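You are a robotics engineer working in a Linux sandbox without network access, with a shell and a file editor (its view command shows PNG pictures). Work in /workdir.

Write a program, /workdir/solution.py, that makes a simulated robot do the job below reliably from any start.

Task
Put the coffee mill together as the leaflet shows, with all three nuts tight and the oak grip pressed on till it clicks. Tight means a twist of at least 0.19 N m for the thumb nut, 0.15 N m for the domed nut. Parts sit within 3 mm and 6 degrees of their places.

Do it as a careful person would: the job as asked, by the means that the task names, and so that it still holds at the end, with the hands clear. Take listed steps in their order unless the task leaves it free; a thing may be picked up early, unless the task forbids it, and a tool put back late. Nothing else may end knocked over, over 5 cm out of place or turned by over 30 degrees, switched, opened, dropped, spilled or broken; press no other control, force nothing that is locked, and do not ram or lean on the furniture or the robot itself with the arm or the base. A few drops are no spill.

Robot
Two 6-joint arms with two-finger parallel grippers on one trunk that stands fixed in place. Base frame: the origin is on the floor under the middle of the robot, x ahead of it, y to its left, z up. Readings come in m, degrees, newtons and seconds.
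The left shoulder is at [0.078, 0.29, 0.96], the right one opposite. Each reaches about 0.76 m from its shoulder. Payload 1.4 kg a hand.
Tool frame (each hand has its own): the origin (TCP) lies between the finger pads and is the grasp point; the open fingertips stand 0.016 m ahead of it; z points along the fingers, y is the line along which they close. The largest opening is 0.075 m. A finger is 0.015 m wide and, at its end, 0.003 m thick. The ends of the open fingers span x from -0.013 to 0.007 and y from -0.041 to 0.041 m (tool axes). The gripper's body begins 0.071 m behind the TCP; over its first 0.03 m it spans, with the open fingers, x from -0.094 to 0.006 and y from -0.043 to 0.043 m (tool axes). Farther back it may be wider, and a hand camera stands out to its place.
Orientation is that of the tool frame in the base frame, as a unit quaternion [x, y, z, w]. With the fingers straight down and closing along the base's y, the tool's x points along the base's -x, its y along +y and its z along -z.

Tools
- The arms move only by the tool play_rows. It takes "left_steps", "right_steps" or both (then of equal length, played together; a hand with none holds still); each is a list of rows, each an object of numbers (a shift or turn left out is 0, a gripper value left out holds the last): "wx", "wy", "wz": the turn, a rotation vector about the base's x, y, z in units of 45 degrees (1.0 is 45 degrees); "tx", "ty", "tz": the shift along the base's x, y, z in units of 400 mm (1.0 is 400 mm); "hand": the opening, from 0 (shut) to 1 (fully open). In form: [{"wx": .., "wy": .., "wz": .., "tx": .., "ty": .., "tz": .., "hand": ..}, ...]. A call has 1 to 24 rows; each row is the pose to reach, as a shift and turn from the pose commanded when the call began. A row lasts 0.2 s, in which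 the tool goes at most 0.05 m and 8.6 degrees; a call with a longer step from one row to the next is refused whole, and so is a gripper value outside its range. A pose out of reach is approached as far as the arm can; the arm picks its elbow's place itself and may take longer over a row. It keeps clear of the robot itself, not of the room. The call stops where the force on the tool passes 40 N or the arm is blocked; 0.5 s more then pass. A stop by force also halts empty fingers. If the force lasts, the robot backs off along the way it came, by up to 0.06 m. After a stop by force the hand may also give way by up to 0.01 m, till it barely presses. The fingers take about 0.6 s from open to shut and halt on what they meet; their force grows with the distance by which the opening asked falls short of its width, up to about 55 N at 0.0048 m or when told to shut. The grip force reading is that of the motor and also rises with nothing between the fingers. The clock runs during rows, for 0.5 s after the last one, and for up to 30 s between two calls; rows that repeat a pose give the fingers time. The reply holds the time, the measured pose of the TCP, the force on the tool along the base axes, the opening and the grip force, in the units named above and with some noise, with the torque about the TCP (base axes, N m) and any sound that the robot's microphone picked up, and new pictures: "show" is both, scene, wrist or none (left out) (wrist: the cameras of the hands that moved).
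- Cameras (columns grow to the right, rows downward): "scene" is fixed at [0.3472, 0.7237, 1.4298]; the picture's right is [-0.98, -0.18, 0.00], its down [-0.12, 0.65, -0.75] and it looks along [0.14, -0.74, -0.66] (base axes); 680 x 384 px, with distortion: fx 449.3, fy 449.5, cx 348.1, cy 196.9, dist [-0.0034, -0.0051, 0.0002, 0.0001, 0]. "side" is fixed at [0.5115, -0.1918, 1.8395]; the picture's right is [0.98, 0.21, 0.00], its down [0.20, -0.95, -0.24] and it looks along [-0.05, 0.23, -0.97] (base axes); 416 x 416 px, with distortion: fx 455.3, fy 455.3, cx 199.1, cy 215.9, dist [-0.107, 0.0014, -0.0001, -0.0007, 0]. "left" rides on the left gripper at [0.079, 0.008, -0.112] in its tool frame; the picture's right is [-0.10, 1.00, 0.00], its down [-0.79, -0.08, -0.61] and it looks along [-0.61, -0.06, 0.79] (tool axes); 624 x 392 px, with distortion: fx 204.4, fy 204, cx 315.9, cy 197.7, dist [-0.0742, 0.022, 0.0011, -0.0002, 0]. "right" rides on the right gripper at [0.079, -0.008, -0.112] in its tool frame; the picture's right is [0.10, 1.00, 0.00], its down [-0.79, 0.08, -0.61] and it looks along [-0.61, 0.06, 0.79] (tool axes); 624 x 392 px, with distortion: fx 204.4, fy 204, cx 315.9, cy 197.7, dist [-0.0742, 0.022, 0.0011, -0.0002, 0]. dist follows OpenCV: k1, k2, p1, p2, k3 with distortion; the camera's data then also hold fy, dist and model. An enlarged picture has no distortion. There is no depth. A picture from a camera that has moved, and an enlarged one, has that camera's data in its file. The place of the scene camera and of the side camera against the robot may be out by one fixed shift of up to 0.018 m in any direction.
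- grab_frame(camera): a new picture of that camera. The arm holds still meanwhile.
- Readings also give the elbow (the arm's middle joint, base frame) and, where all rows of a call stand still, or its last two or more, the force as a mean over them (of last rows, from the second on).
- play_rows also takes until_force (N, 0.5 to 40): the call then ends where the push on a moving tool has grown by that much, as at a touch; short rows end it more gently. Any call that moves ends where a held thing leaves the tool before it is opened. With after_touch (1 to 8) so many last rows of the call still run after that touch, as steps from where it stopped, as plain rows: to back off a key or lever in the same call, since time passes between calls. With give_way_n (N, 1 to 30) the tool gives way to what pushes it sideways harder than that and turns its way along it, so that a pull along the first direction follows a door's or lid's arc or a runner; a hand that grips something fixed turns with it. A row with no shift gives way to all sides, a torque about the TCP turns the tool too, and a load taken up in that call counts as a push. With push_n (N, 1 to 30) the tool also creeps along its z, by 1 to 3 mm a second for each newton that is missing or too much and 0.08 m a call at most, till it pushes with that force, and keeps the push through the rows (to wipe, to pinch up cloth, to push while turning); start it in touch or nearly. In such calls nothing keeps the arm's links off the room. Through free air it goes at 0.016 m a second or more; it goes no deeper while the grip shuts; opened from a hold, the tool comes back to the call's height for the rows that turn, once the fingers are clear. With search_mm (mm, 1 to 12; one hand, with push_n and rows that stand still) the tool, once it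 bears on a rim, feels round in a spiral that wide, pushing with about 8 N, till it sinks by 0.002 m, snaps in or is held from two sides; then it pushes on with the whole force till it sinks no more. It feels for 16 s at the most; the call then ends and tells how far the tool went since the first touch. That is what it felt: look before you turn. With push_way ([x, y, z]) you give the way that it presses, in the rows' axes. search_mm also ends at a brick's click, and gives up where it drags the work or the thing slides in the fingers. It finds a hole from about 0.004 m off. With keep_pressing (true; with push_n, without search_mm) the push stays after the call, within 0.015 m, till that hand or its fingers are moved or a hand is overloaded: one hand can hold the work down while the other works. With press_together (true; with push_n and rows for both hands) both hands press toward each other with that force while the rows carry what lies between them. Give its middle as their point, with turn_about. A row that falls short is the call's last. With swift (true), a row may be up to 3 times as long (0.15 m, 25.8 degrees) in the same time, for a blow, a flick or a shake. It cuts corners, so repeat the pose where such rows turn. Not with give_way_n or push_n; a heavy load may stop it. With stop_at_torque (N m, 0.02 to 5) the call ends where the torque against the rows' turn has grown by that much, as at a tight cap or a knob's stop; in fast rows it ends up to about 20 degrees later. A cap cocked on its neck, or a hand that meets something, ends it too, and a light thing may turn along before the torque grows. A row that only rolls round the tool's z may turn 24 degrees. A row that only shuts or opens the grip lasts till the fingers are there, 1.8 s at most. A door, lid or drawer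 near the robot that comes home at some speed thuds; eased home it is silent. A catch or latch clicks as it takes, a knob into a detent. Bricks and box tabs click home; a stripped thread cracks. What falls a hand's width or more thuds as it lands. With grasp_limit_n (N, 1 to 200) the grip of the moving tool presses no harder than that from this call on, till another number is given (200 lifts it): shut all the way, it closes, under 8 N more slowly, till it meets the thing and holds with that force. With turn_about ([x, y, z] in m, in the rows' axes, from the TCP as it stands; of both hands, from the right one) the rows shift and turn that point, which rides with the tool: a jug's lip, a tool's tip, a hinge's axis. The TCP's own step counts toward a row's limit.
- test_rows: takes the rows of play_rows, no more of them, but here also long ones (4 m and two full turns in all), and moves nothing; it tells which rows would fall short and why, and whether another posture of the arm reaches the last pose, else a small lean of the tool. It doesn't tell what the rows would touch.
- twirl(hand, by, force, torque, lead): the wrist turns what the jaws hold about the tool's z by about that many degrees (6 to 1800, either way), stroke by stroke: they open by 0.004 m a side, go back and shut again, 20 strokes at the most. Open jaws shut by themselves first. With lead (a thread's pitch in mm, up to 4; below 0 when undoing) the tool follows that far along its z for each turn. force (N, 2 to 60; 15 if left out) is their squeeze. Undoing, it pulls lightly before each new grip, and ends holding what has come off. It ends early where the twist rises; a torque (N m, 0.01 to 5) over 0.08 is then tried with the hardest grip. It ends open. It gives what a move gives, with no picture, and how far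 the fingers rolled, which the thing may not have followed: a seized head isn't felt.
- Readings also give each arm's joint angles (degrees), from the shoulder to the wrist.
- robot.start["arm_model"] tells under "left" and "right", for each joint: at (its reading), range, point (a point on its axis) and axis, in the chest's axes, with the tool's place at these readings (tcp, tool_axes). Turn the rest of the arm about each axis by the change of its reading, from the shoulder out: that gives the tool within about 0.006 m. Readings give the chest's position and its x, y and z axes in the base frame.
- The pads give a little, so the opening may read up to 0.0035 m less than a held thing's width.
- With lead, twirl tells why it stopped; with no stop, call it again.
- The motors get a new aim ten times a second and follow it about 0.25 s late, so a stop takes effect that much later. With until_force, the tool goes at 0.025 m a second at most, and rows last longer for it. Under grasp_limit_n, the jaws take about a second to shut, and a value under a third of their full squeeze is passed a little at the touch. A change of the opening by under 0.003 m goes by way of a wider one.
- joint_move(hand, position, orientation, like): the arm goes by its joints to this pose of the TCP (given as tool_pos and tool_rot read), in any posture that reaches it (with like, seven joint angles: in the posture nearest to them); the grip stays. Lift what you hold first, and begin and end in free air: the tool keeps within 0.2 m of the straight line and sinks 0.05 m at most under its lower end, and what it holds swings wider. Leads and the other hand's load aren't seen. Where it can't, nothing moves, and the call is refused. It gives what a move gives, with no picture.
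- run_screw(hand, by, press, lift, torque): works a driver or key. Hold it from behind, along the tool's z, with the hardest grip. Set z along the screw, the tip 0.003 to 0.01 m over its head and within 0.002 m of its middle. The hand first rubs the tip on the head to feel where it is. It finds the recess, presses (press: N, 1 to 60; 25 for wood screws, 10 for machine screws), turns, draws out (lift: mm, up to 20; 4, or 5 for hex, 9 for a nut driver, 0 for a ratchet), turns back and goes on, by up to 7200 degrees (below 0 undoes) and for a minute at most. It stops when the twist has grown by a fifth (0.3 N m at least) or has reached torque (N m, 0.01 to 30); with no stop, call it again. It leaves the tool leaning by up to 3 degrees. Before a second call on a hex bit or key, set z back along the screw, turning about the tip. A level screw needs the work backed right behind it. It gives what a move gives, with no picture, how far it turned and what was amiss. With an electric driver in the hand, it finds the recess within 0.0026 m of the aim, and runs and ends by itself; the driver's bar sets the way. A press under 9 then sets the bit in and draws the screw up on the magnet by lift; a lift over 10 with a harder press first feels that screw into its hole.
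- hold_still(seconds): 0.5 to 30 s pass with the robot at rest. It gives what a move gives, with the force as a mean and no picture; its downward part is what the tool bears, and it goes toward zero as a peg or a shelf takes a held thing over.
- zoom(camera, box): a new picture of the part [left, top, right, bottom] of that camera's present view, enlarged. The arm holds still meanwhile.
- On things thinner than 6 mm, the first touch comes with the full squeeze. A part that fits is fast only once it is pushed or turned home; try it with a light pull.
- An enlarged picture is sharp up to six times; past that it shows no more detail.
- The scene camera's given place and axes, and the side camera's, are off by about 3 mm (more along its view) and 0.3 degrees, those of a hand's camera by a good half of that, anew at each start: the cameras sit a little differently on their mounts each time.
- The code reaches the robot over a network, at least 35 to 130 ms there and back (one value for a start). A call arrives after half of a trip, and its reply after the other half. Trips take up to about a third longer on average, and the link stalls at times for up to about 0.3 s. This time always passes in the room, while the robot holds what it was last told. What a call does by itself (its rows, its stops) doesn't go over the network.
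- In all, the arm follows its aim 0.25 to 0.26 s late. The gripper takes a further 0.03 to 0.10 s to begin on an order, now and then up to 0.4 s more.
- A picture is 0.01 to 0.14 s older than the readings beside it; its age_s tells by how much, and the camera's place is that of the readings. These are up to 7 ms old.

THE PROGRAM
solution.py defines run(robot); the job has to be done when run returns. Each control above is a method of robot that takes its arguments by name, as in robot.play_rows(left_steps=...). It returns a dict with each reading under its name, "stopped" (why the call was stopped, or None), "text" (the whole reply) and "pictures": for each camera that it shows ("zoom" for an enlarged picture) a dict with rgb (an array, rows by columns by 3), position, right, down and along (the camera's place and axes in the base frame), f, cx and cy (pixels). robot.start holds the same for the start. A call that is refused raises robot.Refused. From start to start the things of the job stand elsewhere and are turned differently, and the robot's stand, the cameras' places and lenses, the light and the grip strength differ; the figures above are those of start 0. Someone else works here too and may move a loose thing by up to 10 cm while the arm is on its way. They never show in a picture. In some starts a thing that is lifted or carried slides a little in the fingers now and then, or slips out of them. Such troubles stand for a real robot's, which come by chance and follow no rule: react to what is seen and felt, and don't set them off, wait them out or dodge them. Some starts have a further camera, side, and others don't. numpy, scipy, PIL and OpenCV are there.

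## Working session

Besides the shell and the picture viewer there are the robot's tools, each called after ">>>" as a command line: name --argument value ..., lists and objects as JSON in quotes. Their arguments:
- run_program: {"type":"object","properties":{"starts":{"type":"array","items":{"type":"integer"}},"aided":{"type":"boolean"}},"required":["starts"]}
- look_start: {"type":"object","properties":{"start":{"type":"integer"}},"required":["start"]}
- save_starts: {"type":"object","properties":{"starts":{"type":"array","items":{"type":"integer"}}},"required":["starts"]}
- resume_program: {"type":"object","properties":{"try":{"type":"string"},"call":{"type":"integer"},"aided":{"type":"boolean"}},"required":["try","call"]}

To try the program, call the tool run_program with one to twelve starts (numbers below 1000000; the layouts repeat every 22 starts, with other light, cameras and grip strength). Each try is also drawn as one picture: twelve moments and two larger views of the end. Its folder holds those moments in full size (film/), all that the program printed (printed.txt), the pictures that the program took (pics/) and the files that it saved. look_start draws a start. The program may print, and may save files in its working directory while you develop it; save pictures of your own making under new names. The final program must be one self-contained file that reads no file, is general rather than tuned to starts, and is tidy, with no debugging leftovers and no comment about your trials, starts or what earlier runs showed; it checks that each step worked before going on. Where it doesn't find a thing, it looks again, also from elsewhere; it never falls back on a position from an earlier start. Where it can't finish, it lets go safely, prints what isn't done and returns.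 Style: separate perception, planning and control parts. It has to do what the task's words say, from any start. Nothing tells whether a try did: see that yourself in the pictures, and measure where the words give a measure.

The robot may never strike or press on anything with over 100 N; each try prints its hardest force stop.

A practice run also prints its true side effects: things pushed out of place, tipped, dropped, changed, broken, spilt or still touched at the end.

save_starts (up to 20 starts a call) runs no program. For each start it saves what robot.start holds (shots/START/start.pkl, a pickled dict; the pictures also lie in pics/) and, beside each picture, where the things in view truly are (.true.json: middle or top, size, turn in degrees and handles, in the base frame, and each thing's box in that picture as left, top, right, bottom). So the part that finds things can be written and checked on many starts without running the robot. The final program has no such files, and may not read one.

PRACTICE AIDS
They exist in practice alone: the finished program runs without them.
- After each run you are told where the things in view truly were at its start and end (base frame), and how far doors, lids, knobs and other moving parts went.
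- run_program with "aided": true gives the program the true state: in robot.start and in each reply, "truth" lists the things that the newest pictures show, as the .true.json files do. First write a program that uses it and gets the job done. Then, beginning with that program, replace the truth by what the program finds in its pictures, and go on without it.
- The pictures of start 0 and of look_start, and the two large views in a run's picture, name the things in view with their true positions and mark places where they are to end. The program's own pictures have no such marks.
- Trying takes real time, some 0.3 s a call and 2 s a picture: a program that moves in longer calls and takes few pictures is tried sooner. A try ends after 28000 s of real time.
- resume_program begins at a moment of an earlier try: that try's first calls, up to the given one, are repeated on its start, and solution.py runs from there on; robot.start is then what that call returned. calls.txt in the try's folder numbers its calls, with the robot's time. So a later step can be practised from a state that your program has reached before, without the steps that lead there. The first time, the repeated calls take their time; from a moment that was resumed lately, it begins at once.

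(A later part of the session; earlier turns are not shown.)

```bash
cd /workdir; cat src/j_job.py
```

```text
from i_skills import *


# ======================================================================================
# Control: looking over the table
# ======================================================================================

class Surveyor:
    """Takes the hand cameras over the table to calibrate them and to find the parts."""

    STATIONS = np.array([(-10, 4, 88, 80, 0, 0), (-15, 30, 62, 82, -8, 60), (5, 38, 52, 82, 10, 95), (15, 28, 56, 76, 0, 0),
                         (28, 34, 60, 84, 0, -90), (45, 22, 72, 54, 5, 10), (50, 32, 62, 84, -5, 0), (62, 28, 62, 82, 12, -65),
                         (52, 4, 88, 82, -10, -30), (25, 0, 97, 70, 15, 40)])
    ELSEWHERE = np.array([-8, 4, -9, -5, 0, 15])
    HALVES = ([32, 50, 312, 226], [312, 50, 592, 226])

    def __init__(self, arms):
        self.arms, self.shots = arms, []

    def pictures(self, arm):
        return [arm.look()] + [arm.zoom(half) for half in self.HALVES]

    def survey(self):
        """A first scene. Each further call adds pictures from elsewhere."""
        stations = self.STATIONS + self.ELSEWHERE * bool(self.shots)
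        for arm in self.arms:
            arm.play([arm.station(PARK)], Arm.WIDEST)
        for arm in self.arms:
            for station in stations:
                arm.play([arm.station(station)])
                self.shots.append((arm.calibration, arm.q, self.pictures(arm)))
            arm.play([arm.station(PARK)])
        keep_survey(self.shots)
        adjustment = Adjustment(self.shots)
        views = [view for _, _, group in self.shots for view in group]
        things = Finder(views, BENCH, 5, np.ones(FLOOR.shape)).find_all([BOX, DRAWER, HOPPER, BRIDGE, CRANK, WHEEL, COLLAR, NUT, NUT])
        for thing in things:
            thing.pose = thing.kind.settled(thing.pose)
        adjustment.level(things)
        things = Finder(views, BENCH, 1.5, table_top(adjustment.views, things)).find_all(KIT)
        compare(things)
        if not any(thing.kind is BOX for thing in things):
            raise Trouble("the box is not to be seen")
        self.shots = []
        return Scene(things, table_top(adjustment.views, things), strange_heights(adjustment.places[adjustment.sure], things))

    def outlooks(self, worker, place):
        """Arms and joints at which the hand is clear above the mill, those with the best view of the place first."""
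        points = np.array([[*place[:2], TABLE + 0.01] + 0.02 * k * heading(2.4 * k) for k in range(6)])
        options = []
        for arm, station in product(self.arms, [*self.STATIONS, *self.STATIONS + self.ELSEWHERE]):
            q = lifted(arm, arm.station(station), TABLE + 0.26, hand_skin(75))[-1]
            view = View(arm.lens["rgb"], arm.lens["f"], (arm.lens["cx"], arm.lens["cy"]), arm.calibration.camera(q),
                        gripper(arm.calibration.tool(q), Arm.WIDEST))
            sharp = view.inside(view.project(points), 50).mean()
            options.append(((1 + sharp) * view.sees(points, worker.scene.things).mean() / norm(view.pose.p - points[0]), arm, q))
        return [(arm, q) for _, arm, q in sorted(options, key=lambda option: -option[0])]

    def search(self, worker, kinds, known, place, rounds=3):
        """Look for parts round a place, then from ever more outlooks over ever more of the table."""
        outlooks, views, found = self.outlooks(worker, place), [], []
        for first, last, reach in ((0, 4, 0.15), (4, 9, 0.3), (9, 24, 1))[:rounds]:
            for arm, q in sorted(outlooks[first:last], key=lambda outlook: (outlook[0].side, outlook[1][0])):
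                worker.park(worker.idle(arm))
                worker.travel(arm, q, Arm.WIDEST, least=0.24)
                views += self.pictures(arm)
            grid = Grid(np.maximum(place[:2] - reach, BENCH.low), np.minimum(place[:2] + reach, BENCH.high), BENCH.cell)
            found = Finder(views, grid, 2, worker.scene.top).find_all(kinds, known)
            log('SEARCH', [kind.name for kind in kinds], place, last, [(t.kind.name, t.centre, round(t.merit, 2), round(t.pose.tilt / DEG)) for t in found])
            keep_views(views, kinds, known, grid)
            if len(found) == len(kinds):
                break
        return found


# ======================================================================================
# The job
# ======================================================================================

class Job:
    """The steps of the leaflet. Each can be begun anew after a trouble, from what is then known."""

    ATTEMPTS = 16

    def __init__(self, robot):
        self.arms = [Arm(robot, side) for side in SIDES]
        self.surveyor = Surveyor(self.arms)
        self.scene = self.worker = self.planner = None
        self.steps = [("find the parts", self.survey), ("make room for the work", self.make_room),
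                      *((f"fit the {seat.kind.name}", partial(self.assemble, seat)) for seat in SEATS),
                      ("take the hands clear", self.withdraw)]

    def survey(self):
        self.scene = self.surveyor.survey()
        self.worker = Worker(self.arms, self.scene)
        self.planner = self.worker.planner

    def search(self, kinds, place, rounds=3):
        self.scene.adopt(self.surveyor.search(self.worker, kinds, self.scene.things, place, rounds))

    def shift(self, thing, reserved=0, depth=2):
        """Bring a part to a handier place, or else something that hinders that. Returns whether anything was moved."""
        planner = self.planner
        move = planner.shifting(thing, planner.relief(thing), reserved)
        if move.arm:
            self.worker.shift(move)
            return True
        fixed = [other for other in planner.fixed() if other is not thing]
        bare = Relief(self.scene, fixed)
        move = cheapest(planner.takings(thing, bare))
        move = move if move.arm else planner.raking(thing, bare)
        if not move.arm or not depth:
            return False
        cells = planner.trace(move)
        return any(self.shift(other, cells | reserved, depth - 1) for other in planner.in_the_way(cells) if other not in (thing, *fixed))

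    def clear(self, cells):
        for _ in range(20):
            things = [thing for thing in self.planner.in_the_way(cells) if thing not in self.planner.fixed()
                      and (thing.kind is not DRAWER or thing in self.planner.in_the_way(cells & Planner.TAKEN))]
            if not things:
                return
            if not any(self.shift(thing, cells) for thing in things):
                break
        raise Trouble("the box's way cannot be cleared")

    def gather(self):
        """Fetch, as far as that can be done now, the parts that will be out of reach when their turn comes."""
        for thing in self.scene.loose():
            for _ in range(6 * (thing not in self.planner.fixed())):
                if cheapest(self.planner.takings(thing, self.planner.later(thing, False))).cost < 3.5 or not self.shift(thing):
                    break

    def make_room(self):
        """Slide the box to where both arms can work on it."""
        planner, box = self.planner, self.scene.box
        plan = planner.work_place()
        if plan.cost == NEVER:
            raise Trouble("there is no place where the arms can work on the box")
        log('work place', plan.cost, plan.arm and plan.arm.side, plan.end.p, plan.end.yaw / DEG, 'from', box.pose.p, box.pose.yaw / DEG)
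        planner.site, planner.reserved = plan.end, planner.swept(plan.end)
        self.clear(planner.reserved | (planner.trace(plan) if plan.arm else 0))
        self.gather()
        behind = box.pose.p + [0.08, 0, 0]
        if plan.arm:
            self.worker.drag(planner.dragging(plan.end, self.scene.loose()))
        planner.site, planner.reserved = None, planner.swept(box.pose)
        doubtful = self.scene.missing() + [thing.kind for thing in self.scene.loose() if thing.shape.radius < 0.04 and thing.merit < 0.7]
        if doubtful:
            self.search(doubtful, behind, 1)

    def fit(self, seat):
        """Bring a part into its seat."""
        scene, worker = self.scene, self.worker
        for _ in range(12):
            if seat in scene.seated:
                return
            if not scene.loose(seat.kind):
                self.search([seat.kind], scene.box.pose.p)
            if not scene.loose(seat.kind):
                raise Trouble(f"the {seat.kind.name} is nowhere to be seen")
            move, seats = self.planner.next_move(seat)
            if not move.arm:
                if not any(self.shift(thing) for thing in scene.loose(seat.kind)):
                    break
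            elif not seats:
                worker.shift(move)
            else:
                log('MOVE', seat.kind.name, move.cost, move.arm.side, move.start.p, 'lean', np.arccos(-(move.end @ move.grasp.tool).R[2, 2]) / DEG)
                worker.take(move)
                worker.slide_drawer(move) if seat.kind is DRAWER else worker.insert(move, seat)
        raise Trouble(f"the {seat.kind.name} is out of reach")

    def assemble(self, seat):
        scene, worker = self.scene, self.worker
        if seat.kind in (DRAWER, SPACER) and seat not in scene.seated:
            self.gather()
        if seat.kind is DRAWER and seat not in scene.seated:
            self.clear(self.planner.reserved & Planner.LANE)
        if seat.kind is GRIP:
            worker.set_crank()
        self.fit(seat)
        arm = min(self.arms, key=lambda arm: norm(arm.tool.p - scene.seated[seat].centre))
        if seat.kind is DRAWER:
            worker.push_drawer(scene.seated[seat])
            self.planner.reserved[:] = 0
        elif seat.kind is COLLAR:
            worker.watch_square(arm)
        elif seat.kind is GRIP:
            worker.watch_crank(arm)
            worker.set_crank()
        elif seat.twist:
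            checkpoint(self)
            worker.screw(scene.seated[seat], seat)

    def withdraw(self):
        for arm in sorted(self.arms, key=lambda arm: -arm.tool.p[2]):
            self.worker.park(arm)

    def recover(self, trouble):
        """Empty the hands, and find again what was lost."""
        scene, worker = self.scene, self.worker
        lost = trouble.thing if isinstance(trouble, Lost) else None
        if lost and lost is not scene.box:
            scene.forget(lost)
        for arm in self.arms:
            worker.free_hand(arm)
        if lost is scene.box:
            for box in self.surveyor.search(worker, [BOX], scene.loose(RACK), lost.pose.p, 2):
                scene.move_mill(BOX.settled(box.pose))
        elif lost:
            self.search([lost.kind], lost.centre)

    def persist(self, step):
        """Try a step till it works. Returns the last trouble if it never does."""
        trouble = None
        for _ in range(self.ATTEMPTS):
            try:
                if trouble and self.scene:
                    self.recover(trouble)
                return step()
            except FAULTS as error:
                trouble = error
                log('TROUBLE', error, '' if isinstance(error, Trouble) else __import__('traceback').format_exc())
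                checkpoint(self)
        return trouble

    def give_up(self):
        """Leave nothing in the hands, and the hands clear as far as they can get."""
        for arm in self.arms if self.worker else ():
            for action in (self.worker.free_hand, self.worker.lower, self.worker.park):
                with suppress(*FAULTS):
                    action(arm)

    def run(self):
        while self.steps:
            trouble = self.persist(self.steps[0][1])
            if trouble:
                self.give_up()
                print(f"Stopped, as {trouble}. Not done: {', '.join(name for name, _ in self.steps)}.")
                return
            del self.steps[0]
            checkpoint(self)
        print("The mill is put together.")


def run(robot):
    Job(robot).run()
```

```bash
cd /workdir; cat src/i_skills.py
```

```text
from h_arm import *


# ======================================================================================
# Control: skills
# ======================================================================================

def surround(bodies, margin):
    corners = np.concatenate([body.pose(body.shape.corners[::3]) for body in bodies])
    return np.concatenate([corners + way for way in margin * np.r_[np.eye(3), -np.eye(3)]])


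class Worker:
    """What the arms can do with the things of a scene. One arm works while the other is parked."""

    SURE = 0.4
    PECKS = np.array([(0, 0), (0, 0), (1, 0), (-0.5, 0.9), (-0.5, -0.9), (0, 0), (0, 0)]) * MM
    DRAWER_RISES, REAR = np.array([1.2, 2.2, 0.4, 3]) * MM, (0, 0.116, 0)
    SQUARE_TURNS = np.array([0, 0, 14, -14, 28, -28, 44]) * DEG

    def __init__(self, arms, scene):
        self.arms, self.scene, self.planner = arms, scene, Planner(scene, arms)

    # ---- Looking ----

    def idle(self, arm):
        return self.arms[1 - self.arms.index(arm)]

    def sight(self, arm, bodies, cov, margin, view=None):
        view = view or arm.look(surround(bodies, margin))
        fit = Fit(bodies, cov, [CHEST, *self.scene.without(*bodies)]).locate(view)
        trace(view, fit, bodies[0].kind.name)
        return fit

    def side_view(self, arm, thing):
        """A picture of a thing at the mill from the idle arm, put in place by the mill; or None."""
        other, box = self.idle(arm), self.scene.box
        goal = self.planner.lookout(other, arm)
        if np.abs(other.q - goal).max() > 8 * DEG:
            self.travel(other, goal, Arm.WIDEST)
        lid = box.pose([(x, y, LID * MM) for x in (-0.07, 0.07) for y in (-0.07, 0.07)])
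        view = other.look(np.r_[surround([thing], 0.03), lid])
        view.riders += gripper(arm.tool, arm.opening)
        fit = self.sight(other, [part for part in self.scene.mill if part is not thing], spread(4, 0.3), 0, view)
        view.move_to(box.pose @ fit.pose.inv() @ view.pose)
        return view if fit.quality > self.SURE else None

    def sight_twice(self, arm, thing, cov):
        """Fit a thing at the mill to the pictures of both arms: one alone tells its depth poorly."""
        near = arm.look(surround([thing], 0.008))
        fit = self.sight(arm, [thing], cov, 0, near)
        side = self.side_view(arm, thing)
        if side is None or fit.quality < self.SURE:
            return fit
        ray = unit(fit.pose(thing.shape.centre) - near.pose.p)
        doubt = spread(0.5, 1.5) + block_diag(np.outer(ray, ray) * (3 * MM) ** 2, np.zeros((3, 3)))
        both = Fit([Body(thing.shape, fit.pose)], doubt, fit.others).slide(side).refine([near, side], 3, 3)
        trace(side, both, 'both')
        return both if both.quality > self.SURE else fit

    def watch(self, arm, thing, slack):
        """Look at a thing at rest, which lies within about the slack (mm) of its supposed place, unless it is hidden."""
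        if thing is self.scene.box:
            return self.watch_mill(arm, slack)
        for doubt in (slack, slack + 6):
            view = arm.look(surround([thing], 3 * doubt * MM))
            if view.sees(thing.pose(thing.shape.skin), self.scene.without(thing)).mean() < 0.25:
                return
            fit = self.sight(arm, [thing], spread([doubt, doubt, slack / 2], [0.4, 0.4, doubt]), 0, view)
            colour = off_colour(fit.pose(thing.shape.skin), COLOURS[thing.kind], [view], [*fit.bodies, *fit.others])
            log('  colour', colour)
            if fit.quality > self.SURE + 0.1 * (doubt == slack) and colour < 6:
                thing.pose = fit.pose
                return
        raise Lost(thing)

    def watch_mill(self, arm, slack, points=np.zeros((0, 3))):
        """Look at the mill, in a picture that also shows the points. Returns that view."""
        for doubt in (slack, 8, 25):
            view = arm.look(np.r_[surround(self.scene.mill, doubt * MM), points])
            fit = self.sight(arm, [part for part in self.scene.mill if part.kind not in (CRANK, GRIP)],
                             spread(doubt, [0.4 + doubt / 12] * 2 + [doubt / 2]), 0, view)
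            if fit.quality > self.SURE + 0.1:
                self.scene.move_mill(fit.pose)
                return view
        raise Lost(self.scene.box)

    def watch_load(self, arm, at_mill=False):
        """See how the load sits in the fingers; it may have slid. Returns whether it was seen."""
        thing, fits = arm.load, []
        for shift, turn in (([1.5, 1, 1.5], [1.5, 3, 1.5]), ([5, 1, 5], [3, 12, 3])):
            cov = spread(shift, turn, arm.tool.R, thing.pose.p - arm.tool.p)
            fits.append(self.sight_twice(arm, thing, cov) if at_mill else self.sight(arm, [thing], cov, 0.005 + 2 * shift[0] * MM))
            if fits[0].quality > 0.55:
                break
        fit = fits[-1] if fits[-1].quality > fits[0].quality + 0.05 else fits[0]
        if fit.quality > self.SURE:
            thing.pose, arm.hold = fit.pose, arm.tool.inv() @ fit.pose
        return fit.quality > self.SURE

    def check_load(self, arm, at_mill=False):
        if not self.watch_load(arm, at_mill):
            raise Trouble(f"the {arm.load.kind.name} is not seen in the fingers")

    # ---- Travelling ----

    def travel(self, arm, goal, opening=None, least=None):
        load = arm.load and arm.hold(arm.load.shape.skin)
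        least = least or (0.03 if arm.load else 0.06)
        for _ in range(3):
            path = route(arm, goal, max(opening or 0, arm.opening), self.planner.relief(arm.load), load, least)
            stop = arm.play(path, opening)
            status(arm, 'travel')
            if stop != Arm.SHORT:
                break
        if stop:
            raise Trouble(f"the {arm.side} arm was stopped: {stop}")

    def park(self, arm):
        goal = arm.station(PARK)
        if norm(arm.tool.p - arm.calibration.tool(goal).p) > 0.03:
            self.travel(arm, goal)

    def reach(self, arm, tool, opening=None):
        goal = arm.calibration.joints(tool)
        if goal is None:
            raise Trouble(f"the {arm.side} arm does not reach")
        self.park(self.idle(arm))
        self.travel(arm, goal, opening)

    # ---- Taking and leaving ----

    def close_on(self, move):
        """Put the fingers round a thing and shut them."""
        arm, thing, grasp = move.arm, move.thing, move.grasp
        thing.pose = move.start
        back = standoff(thing, thing.pose @ grasp.tool)
        self.reach(arm, (thing.pose @ grasp.tool).moved(back), grasp.width + SPARE)
        self.watch(arm, thing, 4)
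        if norm(move.start.step_to(thing.pose) * [1, 1, 1, 0, 0, 0.05]) > 0.01:
            raise Trouble(f"the {thing.kind.name} has moved")
        tool = thing.pose @ grasp.tool
        arm.line(tool.moved(back), tool.moved(unit(back) * max(norm(back) - 0.016, 0.012)), pace=0.015)
        self.watch(arm, thing, 1.5)
        arm.settle(thing.pose @ grasp.tool, 1.7 * MM, 0.008)
        log('  off', (arm.tool.inv() @ thing.pose @ grasp.tool).p / MM)
        hold = arm.tool.inv() @ thing.pose
        arm.grip(0, thing.kind.squeeze)
        status(arm, 'grip')
        if abs(arm.opening + 1.5 * MM - grasp.width) > 4 * MM:
            self.planner.shunned.append((arm, arm.tool))
            self.let_go(arm, thing, grasp.width + SPARE)
            raise Lost(thing)
        arm.load, arm.hold, arm.width = thing, hold, arm.opening

    def take(self, move):
        arm, thing = move.arm, move.thing
        self.close_on(move)
        arm.line(*[arm.wanted.moved(shift) for shift in self.planner.lift_off(thing)], pace=0.01)
        status(arm, 'lift')
        self.check_load(arm)

    def let_go(self, arm, thing, opening, back=None):
        arm.load = None
        arm.grip(opening)
        arm.lose_aim()
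        arm.line(arm.tool.moved(standoff(thing, arm.tool) if back is None else back), pace=0.015)

    def leave(self, move):
        """Put the load down on the table."""
        arm, thing = move.arm, move.thing
        self.reach(arm, move.end.moved(0.023 * UP) @ arm.hold.inv())
        self.watch_load(arm)
        arm.line(move.end.moved(0.004 * UP) @ arm.hold.inv(), pace=0.01)
        arm.line(move.end.moved(-0.004 * UP) @ arm.hold.inv(), pace=0.003, touching=True)
        status(arm, 'down')
        self.let_go(arm, thing, move.grasp.width + SPARE)
        thing.pose = thing.kind.settled(thing.pose)
        self.watch(arm, thing, 2)
        thing.pose = thing.kind.settled(thing.pose)

    def rake(self, move):
        """Press the shut fingertips on a thing and draw it over the table."""
        arm, thing, shift = move.arm, move.thing, move.end.p - move.start.p

        def at(up):
            return (thing.pose @ move.grasp.tool).moved(up * UP)

        self.planner.shunned.append((arm, at(0)))
        self.reach(arm, at(0.025), 0)
        self.watch(arm, thing, 4)
        arm.line(at(0.01), pace=0.01)
        self.watch(arm, thing, 1.5)
        arm.settle(at(0.004), 1.5 * MM, 0.005)
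        arm.line(at(-0.014), pace=0.004, touching=True)
        status(arm, 'pressed')
        arm.line(at(-0.014).moved(shift), pace=0.005, touching=True)
        status(arm, 'raked')
        thing.pose = thing.pose.moved((arm.tool.p - at(0).p) * [1, 1, 0])
        arm.lose_aim()
        arm.line(arm.tool.moved(0.03 * UP), pace=0.01)
        self.watch(arm, thing, 5)
        thing.pose = thing.kind.settled(thing.pose)

    def shift(self, move):
        """Bring a thing to another place on the table."""
        log('SHIFT', move.thing.kind.name, move.cost, move.arm.side, 'rake' * (move.grasp.width == 0), move.start.p, move.end.p,
            'lean', np.arccos(-(move.start @ move.grasp.tool).R[2, 2] * 0.99999) / DEG, 'tilt', move.end.tilt / DEG)
        if move.grasp.width == 0:
            self.rake(move)
        else:
            self.take(move)
            self.leave(move)

    def free_hand(self, arm):
        """Put what the arm holds, if anything, on a free place of the table."""
        if arm.load:
            move = self.planner.setting_down(arm)
            if not move.arm:
                raise Trouble(f"there is no room to put the {arm.load.kind.name} down")
            self.leave(move)

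    def lower(self, arm):
        """Let go of what the arm holds, if anything, on whatever lies beneath it."""
        if arm.load:
            heights, skin = self.planner.relief(arm.load).heights, arm.load.pose(arm.load.shape.skin)
            arm.line(arm.tool.moved(-UP * max((skin[:, 2] - heights[FLOOR.index(skin)]).min(), 0)), pace=0.01, touching=True)
            self.let_go(arm, arm.load, arm.opening + SPARE)

    def drag(self, move):
        """Slide the box over the table."""
        arm, box = move.arm, move.thing
        if not arm:
            raise Trouble("no hand can take hold of the box")
        self.close_on(move)
        start, step = box.pose, box.pose.step_to(move.end)
        try:
            arm.line(*[start.nudged(step * share).moved(0.002 * UP) @ arm.hold.inv() for share in np.linspace(0.1, 1, 10)],
                     pace=0.012, touching=True)
            arm.line(arm.wanted.nudged(box.pose.step_to(move.end) * [1, 1, 0, 0, 0, 1]), pace=0.006, touching=True)
            status(arm, 'dragged')
        finally:
            self.let_go(arm, box, move.grasp.width + SPARE)
        self.watch_mill(arm, 3)
        log('  box off goal', box.pose.step_to(move.end) / np.repeat([MM, DEG], 3))

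    # ---- Fitting ----

    def align(self, arm, place, within, point=(0, 0, 0)):
        """Bring the load to a pose in the box's frame, minding most a point of it."""
        thing, box, mark = arm.load, self.scene.box, Pose(point)
        for _ in range(8):
            miss = (thing.pose @ mark).step_to(box.pose @ place @ mark)
            log('  miss', miss / np.repeat([MM, DEG], 3))
            if norm(miss[3:]) > 1.6 * DEG or norm(miss[:3]) > 4 * MM:
                arm.line(box.pose @ place @ arm.hold.inv(), pace=0.005)
            elif norm(miss[:2]) > within:
                arm.nudge(thing.pose(point), miss[:3], miss[5])
            else:
                return

    def sink(self, arm, depth, pace):
        arm.line(arm.wanted.moved(-self.scene.box.pose.R[:, 2] * depth), pace=pace, touching=True)

    def height(self, thing):
        return self.scene.box.pose.local(thing.pose.p)[2]

    def thread(self, arm, place, gate, seat):
        """Pass the load's foot through an opening; where it meets the rim, look again and try beside, or turned."""
        thing, box, aligned = arm.load, self.scene.box, place.R
        for attempt, (offset, turn) in enumerate(zip(self.PECKS, self.SQUARE_TURNS)):
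            if gate == SQUARE * MM:
                offset, place.R = 0, rot_z(turn) @ aligned
            above = Pose([*place.p[:2] + offset, gate + 0.003], place.R)
            arm.line(box.pose @ above @ arm.hold.inv(), pace=0.006)
            self.watch_mill(arm, 1)
            if thing.kind is GRIP:
                place.p[:2] = self.watch_pin(arm)[:2]
                above.p[:2] = place.p[:2] + offset
            if attempt:
                self.check_load(arm, at_mill=True)
            self.align(arm, above, seat.play)
            self.sink(arm, self.height(thing) - max(gate - 0.008, seat.rest - 0.003), 0.002)
            short = self.height(thing) - gate
            status(arm, f'gate {short / MM:.1f} at {(box.pose.local(thing.pose.p) - place.p)[:2] / MM}')
            if short < -min(4 * MM, 0.55 * (gate - seat.rest)):
                return
            arm.line(arm.tool.moved(0.004 * UP), pace=0.004)
        self.planner.shunned.append((arm, box.pose @ place @ arm.hold.inv()))
        arm.line(arm.tool.moved((seat.over + 0.014 - self.height(thing)) * UP), pace=0.006)
        raise Trouble(f"the {thing.kind.name} does not go in")

    def insert(self, move, seat):
        """Thread the load through its gates and leave it where it comes to rest."""
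        arm, thing, box = move.arm, move.thing, self.scene.box
        place = box.pose.inv() @ move.end
        over = Pose([*place.p[:2], seat.over + 0.014], place.R)
        self.reach(arm, box.pose @ over @ arm.hold.inv())
        self.watch_mill(arm, 3)
        self.check_load(arm, at_mill=True)
        slid, through = move.grasp.tool.step_to(arm.hold.inv()), Pose([*place.p[:2], max(seat.gates[-1] - 0.006, seat.rest + 0.002)], place.R)
        if norm(slid[:3]) > 6 * MM or norm(slid[3:]) > 8 * DEG:
            log('SLID', slid / np.repeat([MM, DEG], 3))
            if rate(arm, box.pose @ through @ arm.hold.inv(), move.grasp.width + 8 * MM, self.planner.relief(thing)) == NEVER:
                raise Trouble(f"the {thing.kind.name} has slid in the fingers")
        arm.line(box.pose @ over.moved(-0.006 * UP) @ arm.hold.inv(), pace=0.004)
        if seat.over > seat.gates[0]:
            self.align(arm, over.moved(-0.006 * UP), 1.5 * MM)
        for gate in seat.gates:
            self.thread(arm, place, gate, seat)
        self.sink(arm, box.pose.local((arm.wanted @ arm.hold).p)[2] - seat.rest + 0.003, 0.005)
        status(arm, f'home {(self.height(thing) - seat.rest) / MM:.1f}')
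        if thing.kind is GRIP:
            self.press(arm)
        self.let_go(arm, thing, move.grasp.width + 8 * MM)
        self.confirm(arm, thing, seat, place)

    def confirm(self, arm, thing, seat, place):
        """Check that a part has come to rest in its seat."""
        rest = place.p[2] if thing.kind is GRIP else seat.rest
        thing.pose = self.scene.box.pose @ Pose([*place.p[:2], rest], place.R)
        miss = self.inspect(arm, thing, place)
        if norm(miss[:2]) > 3 * MM or not -4 * MM < miss[2] < rest - place.p[2] + 4 * MM:
            raise Trouble(f"the {thing.kind.name} is not in its place")
        self.scene.seated[seat] = thing

    def watch_square(self, arm):
        """See how the spindle's square stands."""
        spindle = self.scene.first(SPINDLE)
        top = Body(SPINDLE_TOP, spindle.pose)
        self.watch_mill(arm, 1)
        views = [view for view in (arm.look(surround([top], 0.008)), self.side_view(arm, top)) if view]
        turns = np.arange(0, 90, 7.5) * DEG
        fits = [[Fit([Body(SPINDLE_TOP, spindle.pose @ upright((0, 0, 0), turn))], spread(0.7, [0.5, 0.5, 0.5]),
                     self.scene.without(spindle)).locate(view) for view in views] for turn in turns]
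        merits = np.array([np.mean([fit.quality for fit in pair]) for pair in fits])
        log('SQUARE', np.array([[fit.quality for fit in pair] for pair in fits]).T, (self.scene.box.pose.inv() @ spindle.pose).yaw / DEG)
        for view, fit in zip(views, fits[merits.argmax()]): trace(view, fit, 'square')
        if merits.max() > merits[0] + 0.04:
            spindle.pose = spindle.pose @ upright((0, 0, 0), turns[merits.argmax()])

    def press(self, arm):
        """Press the load down till it is heard to click, or yields no more."""
        for _ in range(8):
            self.sink(arm, 0.003, 0.002)
            status(arm, f'press {self.height(arm.load) / MM:.1f}')
            if any(sound in arm.reply["text"] for sound in ("snap", "click")):
                return self.sink(arm, 0.003, 0.002)

    def inspect(self, arm, thing, place):
        """Measure how far a part lies from its place in the box's frame."""
        box, before = self.scene.box, self.scene.box.pose.inv() @ thing.pose
        self.watch_mill(arm, 2)
        thing.pose = box.pose @ before
        for shift in ([0.7, 0.7, 2], [2, 2, 10]):
            if thing.kind is DRAWER:
                fit = Fit([Body(KNOB, thing.pose)], spread([0.7, 3 * shift[2], shift[1]], 0.3, box.pose.R), self.scene.without(thing))
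                view = arm.look(surround(fit.bodies, 0.006 * shift[2]))
                fit = fit.locate(view)
                trace(view, fit, 'knob')
            else:
                fit = self.sight_twice(arm, thing, spread(shift, [1, 5 if thing.kind is CRANK else 1, 3], thing.pose.R))
            if fit.quality > self.SURE:
                break
        else:
            raise Lost(thing)
        thing.pose = fit.pose
        miss = place.step_to(box.pose.inv() @ thing.pose)
        log('  SEATED', thing.kind.name, miss / np.repeat([MM, DEG], 3))
        return miss

    def advance(self, arm, place, depths):
        """Carry the drawer on from a pose in the box's frame, step by step till it lags. Returns how far it got."""
        box, drawer = self.scene.box, arm.load
        for depth in depths:
            arm.line(box.pose @ place.moved([0, depth, 0]) @ arm.hold.inv(), pace=0.005)
            gone = box.pose.local(drawer.pose.p)[1] - place.p[1]
            status(arm, f'advance {depth / MM:.0f} rear {box.pose.local(drawer.pose(self.REAR)) / MM} front {box.pose.local(drawer.pose.p)[::2] / MM}')
            if gone < depth - 0.005:
                break
        return gone

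    def slide_drawer(self, move):
        """Feel for the ledge of the box with the drawer's rear end, and slide it most of the way in just clear of that."""
        arm, drawer, box = move.arm, move.thing, self.scene.box
        out = Planner.DRAWER_OUT
        over = Pose(out.p + 0.005 * UP, rot_x(-0.7 * DEG))
        self.reach(arm, box.pose @ over.moved([0, -0.004, 0.025]) @ arm.hold.inv())
        self.check_load(arm)
        self.watch_mill(arm, 3)
        for rise in self.DRAWER_RISES:
            arm.line(box.pose @ over @ arm.hold.inv(), pace=0.007)
            self.watch_mill(arm, 1)
            self.align(arm, over, 1.2 * MM, self.REAR)
            self.sink(arm, box.pose.local(drawer.pose(self.REAR))[2] - (LEDGE - 2.5) * MM, 0.003)
            status(arm, f'ledge {box.pose.local(drawer.pose(self.REAR)) / MM}')
            ledge = np.clip(box.pose.local(drawer.pose(self.REAR))[2], (LEDGE - 1) * MM, (LEDGE + 1.5) * MM)
            gone = self.advance(arm, Pose([*out.p[:2], ledge + rise]), np.array([0, 5, 11, 18, 28, 42, 60, 83]) * MM)
            if gone > 0.035:
                break
            self.check_load(arm)
        else:
            self.planner.shunned.append((arm, box.pose @ Planner.DRAWER_IN @ arm.hold.inv()))
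            arm.line(box.pose @ over @ arm.hold.inv(), box.pose @ over.moved([0, -0.004, 0.01]) @ arm.hold.inv(), pace=0.007)
            raise Trouble("the drawer does not enter the box")
        self.watch_mill(arm, 2)
        self.let_go(arm, drawer, move.grasp.width + 8 * MM, -0.05 * arm.tool.R[:, 2])
        drawer.pose = box.pose @ Pose([0, box.pose.local(drawer.pose.p)[1], out.p[2]])
        self.scene.seated[SEATS[0]] = drawer

    def push_drawer(self, drawer):
        """Push the drawer home by its knob, each time a little harder."""
        box, home = self.scene.box, SEATS[0].pose
        for beyond in (0.014, 0.02, 0.026, 0.032, None):
            out = home.p[1] - box.pose.local(drawer.pose.p)[1] + 0.012
            move = self.planner.pushing(box.pose, self.planner.relief(drawer), out)
            arm = move.arm
            if not arm:
                raise Trouble("no arm can push the drawer home")

            def at(out, up=0.0):
                return box.pose @ home.moved([0, -out, up]) @ move.grasp.tool

            self.reach(arm, at(out, 0.05), 0)
            out = -self.inspect(arm, drawer, home)[1]
            if out < 1.5 * MM:
                return
            if beyond:
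                arm.line(at(out + 0.008), pace=0.012)
                arm.line(at(-beyond), pace=0.005, touching=True)
                status(arm, 'pushed')
                drawer.pose = box.pose @ home
                arm.line(at(0.012), at(0.012, 0.05), pace=0.015)
        raise Trouble("the drawer is not home")

    # ---- Screwing ----

    def wind(self, arm, nut, azimuths):
        """Turn a nut through the azimuths with a light grip. Returns whether it met a twist."""
        foot = nut.pose.p
        arm.line(turning(foot, azimuths[0]), pace=0.01)
        arm.grip(0, 15)
        way = [turning(foot - 0.6 * MM * UP * k / len(azimuths), azimuth) for k, azimuth in enumerate(azimuths)]
        stop = arm.line(*way[1:], pace=0.08, swift=True, touching=True, stop_at_torque=0.12)
        status(arm, f'wound {self.height(nut) / MM:.1f} twist {arm.twist}')
        return bool(stop) or arm.twist > 0.15

    def wind_back(self, arm, foot, azimuths, to=None):
        """Open the fingers round a nut with its foot there, and turn them to one of the azimuths, as a rule the first."""
        arm.grip(0.036)
        ends = wrap(np.array([azimuth_of(arm.tool), azimuths[0] if to is None else to]) - azimuths.mean()) + azimuths.mean()
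        arm.lose_aim()
        if arm.line(*[turning(foot, a) for a in np.linspace(*ends, 10)], pace=0.13, swift=True):
            raise Trouble(f"the {arm.side} hand does not get round the nut")

    def tighten(self, arm, nut, azimuths, twist):
        """Turn on in small steps with the hardest grip. Returns whether the twist was reached."""
        arm.line(turning(nut.pose.p, azimuths[0]), pace=0.01)
        arm.grip(0)
        turned, strained, firm = 0.0, 0.0, 0
        while turned < azimuths[0] - azimuths[-1] and strained < 25 * DEG and firm < 2:
            step = (1.5 if arm.twist > 0.18 else 3) * DEG
            turned, strained = turned + step, strained + step * (arm.twist > 0.23)
            arm.line(turning(nut.pose.p, azimuths[0] - turned), touching=True, rest=3)
            log('  twist', arm.twist, 'lag', arm.tool.step_to(arm.wanted)[5] / DEG, 'turned', turned / DEG)
            firm = firm + 1 if arm.twist > twist else 0
            if turned > 40 * DEG and arm.twist < 0.1:
                return False
        return firm > 1 or strained >= 25 * DEG

    def watch_nut(self, arm, nut):
        """See the mill, and how far down its thread the nut has got."""
        view = self.watch_mill(arm, 1.5)
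        nut.pose = self.sight(arm, [nut], spread([0.1, 0.1, 1], 0.1, self.scene.box.pose.R), 0, view).pose

    def crank_at(self, turn, droop=0.0):
        return self.scene.box.pose @ Pose([0, 0, SHOULDER * MM], rot_z(turn) @ rot_y(droop))

    def watch_crank(self, arm):
        """See the mill, and which way its crank points. Returns the crank's turn in the box's frame."""
        crank, box = self.scene.first(CRANK), self.scene.box
        view = self.watch_mill(arm, 2, np.array([self.crank_at(a)([0.1, 0, 0.03]) for a in range(6)]))
        others = [thing for thing in self.scene.without(crank) if thing.kind is not GRIP]
        fits = [Fit([Body(crank.shape, self.crank_at(turn, droop))], spread(0.7, [0.5, 0.5, 3]), others).refine([view], 6, 3)
                for turn, droop in np.array([*product(range(0, 360, 4), (0, 8))]) * DEG]
        fit = max(fits, key=lambda fit: fit.quality * min(fit.shown, 60))
        trace(view, fit, 'crank')
        if fit.quality < self.SURE:
            raise Trouble("the crank is not to be seen on the spindle")
        turn = (box.pose.inv() @ fit.pose).yaw
        change = self.crank_at(turn) @ crank.pose.inv()
        for thing in self.scene.mill:
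            if thing.kind in (CRANK, GRIP):
                thing.pose = change @ thing.pose
        return turn

    def watch_pin(self, arm):
        """See where the tip of the crank's pin is in the box's frame."""
        crank, box = self.scene.first(CRANK), self.scene.box
        crank.pose = self.crank_at((box.pose.inv() @ crank.pose).yaw)
        fit = self.sight_twice(arm, crank, spread(0.7, [0.5, 0.5, 2]))
        if fit.quality > self.SURE:
            crank.pose = fit.pose
        log('  pin', box.pose.local(crank.pose([PIN * MM, 0, 0.034])) / MM)
        return box.pose.local(crank.pose([PIN * MM, 0, 0.034]))

    def hover(self, nut):
        """Bring a hand over a nut. Returns the arm, and the azimuths through which it can turn there."""
        arm, azimuths = self.planner.stroke(nut.pose, self.planner.relief(nut))
        if len(azimuths) < 7:
            raise Trouble(f"no arm can turn the {nut.kind.name}")
        log('HOVER', arm.side, azimuths[[0, -1]] / DEG)
        self.reach(arm, self.planner.over_nut(arm, nut, azimuths), 0.036)
        self.watch_mill(arm, 3)
        return arm, azimuths

    def descend(self, arm, nut):
        arm.line(turning(nut.pose.p, azimuth_of(arm.tool)), pace=0.01)

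    def rise(self, arm, nut, azimuths):
        over = self.planner.over_nut(arm, nut, azimuths)
        self.wind_back(arm, nut.pose.p, azimuths, azimuth_of(over))
        arm.line(over, pace=0.015)

    def screw(self, nut, seat):
        """Run a nut down and tighten it. For the domed nut, the other hand keeps the crank from turning."""
        arm, azimuths = self.hover(nut)
        holder = self.idle(arm)
        self.descend(arm, nut)
        if nut.kind is DOME:
            azimuths = self.brace(holder, arm, azimuths)
        self.wind_back(arm, nut.pose.p, azimuths)
        for _ in range(500 // len(azimuths)):
            self.watch_nut(arm, nut)
            stiff = self.wind(arm, nut, azimuths)
            self.wind_back(arm, nut.pose.p, azimuths)
            if stiff:
                self.watch_nut(arm, nut)
                if self.height(nut) < seat.pose.p[2] + 3.5 * MM:
                    tight = self.tighten(arm, nut, azimuths, seat.twist)
                    self.wind_back(arm, nut.pose.p, azimuths)
                    if tight:
                        break
        else:
            raise Trouble(f"the {nut.kind.name} does not get tight")
        self.watch_nut(arm, nut)
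        log('  TIGHT', self.height(nut) / MM)
        if nut.kind is DOME:
            holder.lose_aim()
            holder.line(holder.tool.moved(-0.06 * holder.tool.R[:, 2]), pace=0.015)
            self.park(holder)
        self.rise(arm, nut, azimuths)
        if nut.kind is DOME:
            self.watch_crank(arm)

    def brace(self, arm, turner, azimuths):
        """Put an arm's shut fingers in the crank's way. Returns the azimuths left to the turning hand."""
        self.watch_crank(turner)
        move, left = self.planner.bracing(arm, turner, azimuths)
        if not move.arm:
            raise Trouble("no hand can hold the crank")
        log('BRACE', move.cost, move.end.p, move.end.R[:, 2], move.end.R[:, 0], left[[0, -1]] / DEG)
        place = self.scene.box.pose.inv() @ move.end
        self.wind_back(turner, self.scene.first(DOME).pose.p, azimuths, left[0])
        mill = self.scene.box.pose
        self.travel(arm, arm.calibration.joints(move.end.moved(-0.06 * move.end.R[:, 2])), 0)
        self.watch_mill(arm, 3)
        arm.settle(self.scene.box.pose @ place, 2 * MM, 0.012)
        status(arm, 'braced')
        self.scene.move_mill(mill)
        return left

    def set_crank(self):
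        """Turn the tight domed nut, and the crank with it, till the crank points along the bridge."""
        nut, crank = self.scene.first(DOME), self.scene.first(CRANK)
        turn = (self.scene.box.pose.inv() @ crank.pose).yaw
        if abs(turn) < 2.5 * DEG:
            return
        arm, azimuths = self.hover(nut)
        for attempt in range(8):
            turn = self.watch_crank(arm)
            log('  crank at', turn / DEG)
            if abs(turn) < 1.5 * DEG + attempt * 0.4 * DEG:
                return
            turn = min(turn % (2 * np.pi), azimuths[0] - azimuths[-1]) if abs(turn) > 20 * DEG else turn
            first = azimuths.mean() + turn / 2
            self.descend(arm, nut)
            self.wind_back(arm, nut.pose.p, azimuths, first)
            arm.grip(0, 15)
            arm.line(*[turning(nut.pose.p, first - a) for a in np.linspace(0, turn, 10)[1:]], pace=0.03, touching=True)
            self.rise(arm, nut, azimuths)
        raise Trouble("the crank does not stay along the bridge")
```

```bash
cd /workdir; cat dev/rig.py dev/dry.py dev/dd.sh dev/dbg.py; wc -l src/*.py
```

```text
"""runs the job with debug hooks, checkpoints and (optionally) truth for the first detection"""
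import sys;sys.path[:0]=['/workdir/dev','/workdir/src']
import dbg,builtins,os,pickle,time,traceback
from j_job import *
import truth
from load import true_bodies
class Counted:
    def __init__(s,robot,n=0): s.r=robot;s.n=n;s.start=robot.start;s.Refused=robot.Refused;dbg.S.robot=s
    def __getattr__(s,k):
        f=getattr(s.r,k)
        def call(**kw):
            if time.time()-T0>LIMIT[1]: log('WALL');raise KeyboardInterrupt
            s.n+=1;r=f(**kw)
            if k=='play_rows':
                with open('plays.pkl','ab') as o: pickle.dump((s.n,kw,{a:b for a,b in r.items() if a!='pictures'}),o)
            return r
        return call
REG={k:v for k,v in globals().items() if isinstance(v,(Shape,Kind))};REG.update({f'F{k}':v for k,v in FINGERS.items()});REG.update({'shape '+k.name:k.shape for k in KINDS})
REG.update({f'seat{i}':s for i,s in enumerate(SEATS)})
REG['chest']=CHEST.shape;Shape.limbs=();Shape.wires=np.zeros((0,7))
IDS={id(v):k for k,v in REG.items()}
class P(pickle.Pickler):
    def persistent_id(s,o):
        return 'robot' if isinstance(o,Counted) else IDS.get(id(o))
def checkpoint(job):
    n=dbg.S.robot.n
    with open(f'state_{n}.pkl','wb') as f: P(f).dump(job)
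    done=18-len(job.steps);log('CHECKPOINT',n,'done',done,'cpu %.0f wall %.0f'%(time.process_time(),time.time()-T0))
    SAME.append(done)
    if done>=STOP[0] or SAME.count(done)>LIMIT[0]: raise KeyboardInterrupt
STOP=[99];SAME=[];LIMIT=[5,50*60];T0=time.time()
builtins.checkpoint=checkpoint
def unpickle(path,robot=None):
    class U(pickle.Unpickler):
        def persistent_load(s,k): return robot if k=='robot' else REG[k]
    return U(open(path,'rb')).load()
def restore(robot,folder,n): return unpickle(f'/workdir/runs/{folder}/state_{n}.pkl',Counted(robot,n))
def keep_survey(shots):
    raw=[(c.arm.side,q,[(v.rgb,v.f,v.centre) for v in vs]) for c,q,vs in shots]
    pickle.dump(dict(start=dbg.S.robot.start,raw=raw),open('survey.pkl','wb'))
def true_things(shots):
    keep_survey(shots)
    B=true_bodies(truth.things(int(os.getcwd().split('start')[-1])))
    s=[b for b in B if b.kind is SPINDLE][0]
    return B+[Thing(RACK,upright([*s.pose.p[:2],TABLE],s.pose.yaw)@Pose([.05,0,0]))]
def compare(things):
    B=true_bodies(truth.things(int(os.getcwd().split('start')[-1])));bad=[]
    for b in B:
        t=min([t for t in things if t.kind is b.kind],key=lambda t:norm(t.centre-b.centre),default=None)
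        if t is None or norm(t.centre-b.centre)>.01 or (b.kind.turns<3 and abs(wrap(t.pose.yaw-b.pose.yaw,2*np.pi/b.kind.turns))>.1): bad.append((b.kind.name,t and t.centre,b.centre))
    log('FOUND',len(things),'min merit',min(t.merit for t in things),'BAD',bad)
builtins.compare=compare
def keep_views(views,kinds,known,grid):
    with open(f'search_{dbg.S.robot.n}.pkl','wb') as f: P(f).dump(([(cv2.imencode('.jpg',v.rgb,[1,97])[1],v.f,v.centre,v.pose,v.riders) for v in views],kinds,known,grid))
builtins.keep_views=keep_views
builtins.true_things=true_things;builtins.keep_survey=keep_survey
def go(robot,resume=None,stop=99,then=None):
    job=restore(robot,*resume) if resume else Job(Counted(robot));STOP[0]=stop
    try:
        (then or Job.run)(job)
    except KeyboardInterrupt: pass
    except Exception:
        t=traceback.format_exc();log(t);print(t.strip().split("\n")[-1])
def replay(run,n):
    """(view, fit) of a traced look"""
    import glob
    d=glob.glob(f'/workdir/runs/{run}*')[0];out=[]
    for f in sorted(glob.glob(f'{d}/t/{n:04d}_*.pkl'),key=os.path.getmtime):
        png,f_,c,pose,riders,fit=unpickle(f);rgb=cv2.imdecode(png,1)
        out.append((View(rgb,f_,c,pose,riders),fit))
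    return out
"""planner dry run with an ideal robot"""
from rig import *
import j_job,i_skills
class Fake:
    Refused=RuntimeError
    def __init__(s,start):
        s.start=start;s.K={k:Kinematics(k,start) for k in SIDES};s.q={k:s.K[k].joints(start) for k in SIDES};s.t=0;s.open={k:.075 for k in SIDES};s.width=0
    def play_rows(s,**kw):
        side='left' if 'left_steps' in kw else 'right';K=s.K[side];o=K.forward(s.q[side]);rows=kw[side+'_steps']
        r=rows[-1];P_=o.nudged(np.array([r[k] for k in('tx','ty','tz','wx','wy','wz')])*np.repeat([.4,45*DEG],3))
        s.q[side]=K.inverse(P_);s.t+=.2*len(rows)+.6
        if 'hand' in r: s.open[side]=max(r['hand']*.075,s.width-.001 if 'grasp_limit_n' in kw else 0)
        return {'t':s.t,'stopped':None,'text':'',side+'_opening':s.open[side],side+'_force':[0,0,0],side+'_ft_torque':[0,0,.3],'q':s.q[side]}
Arm.FRICTION=np.zeros(6)+1e-6
_j=Kinematics.joints;Kinematics.joints=lambda s,r:r['q'] if 'q' in r else _j(s,r)
def sight(s,arm,bodies,cov,margin,view=None):
    f=Fit(bodies,cov);f.quality=.8;return f
Worker.sight=sight;Worker.watch_crank=lambda s,a,w=0:0;Worker.watch_pin=lambda s,a:SEATS[-1].pose.p;Worker.press=lambda s,a:0;Worker.sight_twice=lambda s,arm,thing,cov:(s.planner.lookout(s.idle(arm),arm)[0],sight(s,arm,[thing],cov,0))[1];Arm.look=lambda s,*a,**k:None
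Job.ATTEMPTS=1;Worker.watch_square=lambda s,a:0;i_skills.off_colour=lambda *a:0
Worker.watch_nut=lambda s,arm,nut:setattr(nut,'pose',nut.pose.moved(-3*MM*UP))
_c=Worker.close_on
def close_on(s,move):
    move.arm.robot.width=move.grasp.width;return _c(s,move)
Worker.close_on=close_on
builtins.status=lambda *a:None;builtins.checkpoint=lambda j:None
builtins.log=lambda *a:dbg.log(*a) if not str(a[0]).startswith(' ') else None
def setup(n):
    job=Job(Fake(truth.start(n)));B=true_bodies(truth.things(n));s=[b for b in B if b.kind is SPINDLE][0];B+=[Thing(RACK,upright([*s.pose.p[:2],TABLE],s.pose.yaw)@Pose([.05,0,0]))]
    f=f'/workdir/maps/{n}.pkl'
    if os.path.exists(f): top,strange=pickle.load(open(f,'rb'))
    else:
        top=np.zeros(FLOOR.shape,np.uint8);FLOOR.paint(top,np.concatenate([b.pose(b.shape.corners) for b in B]),1);top=cv2.dilate(top,disc(10))>0;strange=strange_heights(np.zeros((0,3)),B)
    job.scene=Scene(B,top,strange);job.worker=Worker(job.arms,job.scene);job.planner=job.worker.planner;del job.steps[0]
    return job
if __name__=='__main__':
    for n in map(int,sys.argv[1:]):
        print('== layout',n);job=setup(n);t=time.process_time()
        try:
            job.run()
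            if job.steps: P(open(f'/tmp/dry{n}.pkl','wb')).dump(job.scene)
        except Exception: print(traceback.format_exc()[-700:])
        print('cpu %.0f sim %.0f'%(time.process_time()-t,job.arms[0].robot.t))
#!/bin/bash
# dry runs on two cores
cd /workdir/dev; a=();b=();i=0;for n in "$@"; do if ((i++%2)); then b+=($n); else a+=($n); fi; done
python dry.py ${a[@]} > /tmp/a.txt 2>&1 & python dry.py ${b[@]} > /tmp/b.txt 2>&1; wait; cat /tmp/a.txt /tmp/b.txt | grep -v "^HOVER\|^MOVE\|^BRACE" | sed 's/ 0.74\]/]/g' | cut -c1-170
"""debug hooks, injected as builtins (their call lines are stripped from the final program)"""
import os;os.environ['OPENBLAS_NUM_THREADS']='1'
import builtins,pickle,time,sys,numpy as np,cv2
np.set_printoptions(precision=2,suppress=True,linewidth=170)
class S: robot=None;file=None;n=0;pics=True
def log(*a):
    t=' '.join('%.2f'%x if isinstance(x,(float,np.floating)) else str(x) for x in a)
    if S.robot is None: print(t);return
    if S.file is None: S.file=open('log.txt','w')
    S.file.write(f'{S.robot.n} {t}\n');S.file.flush()
def trace(view,fit,text):
    from draw import draw
    from a_base import MM,DEG
    d=fit.guess.step_to(fit.pose)/np.repeat([MM,DEG],3)
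    log(f'  see {text} q{fit.quality:.2f} n{fit.shown:.0f} d',np.round(d,1))
    if S.robot is not None and S.pics:
        os.makedirs('t',exist_ok=True);S.n+=1
        import rig
        with open(f't/{S.robot.n:04d}_{S.n%10}.pkl','wb') as f: rig.P(f).dump((cv2.imencode('.png',view.rgb)[1],view.f,view.centre,view.pose,view.riders,fit))
        cv2.imwrite(f't/{S.robot.n:04d}_{S.n%10}.jpg',draw(view,[fit.bodies],1,others=fit.others,text=f'{S.robot.n} {text} {fit.quality:.2f}')[...,::-1])
def status(arm,text=''):
    from a_base import MM,DEG
    r=arm.reply;x=[l for l in r['text'].split('\n') if 'sound' in l.lower() or 'heard' in l.lower()]
    log(f'  {text}: t{r["t"]:.0f} short',np.round(arm.tool.step_to(arm.wanted)/np.repeat([MM,DEG],3),1),'F',np.round(arm.force),'open %.1f'%(arm.opening/MM),r['stopped'] or '',x or '')
builtins.log=log;builtins.trace=trace;builtins.status=status;builtins.checkpoint=lambda *a:None
   194 src/a_base.py
   189 src/b_shapes.py
   235 src/c_parts.py
   227 src/d_vision.py
   212 src/e_calib.py
   320 src/f_detect.py
   539 src/g_plan.py
   163 src/h_arm.py
   592 src/i_skills.py
   248 src/j_job.py
  2919 total
```

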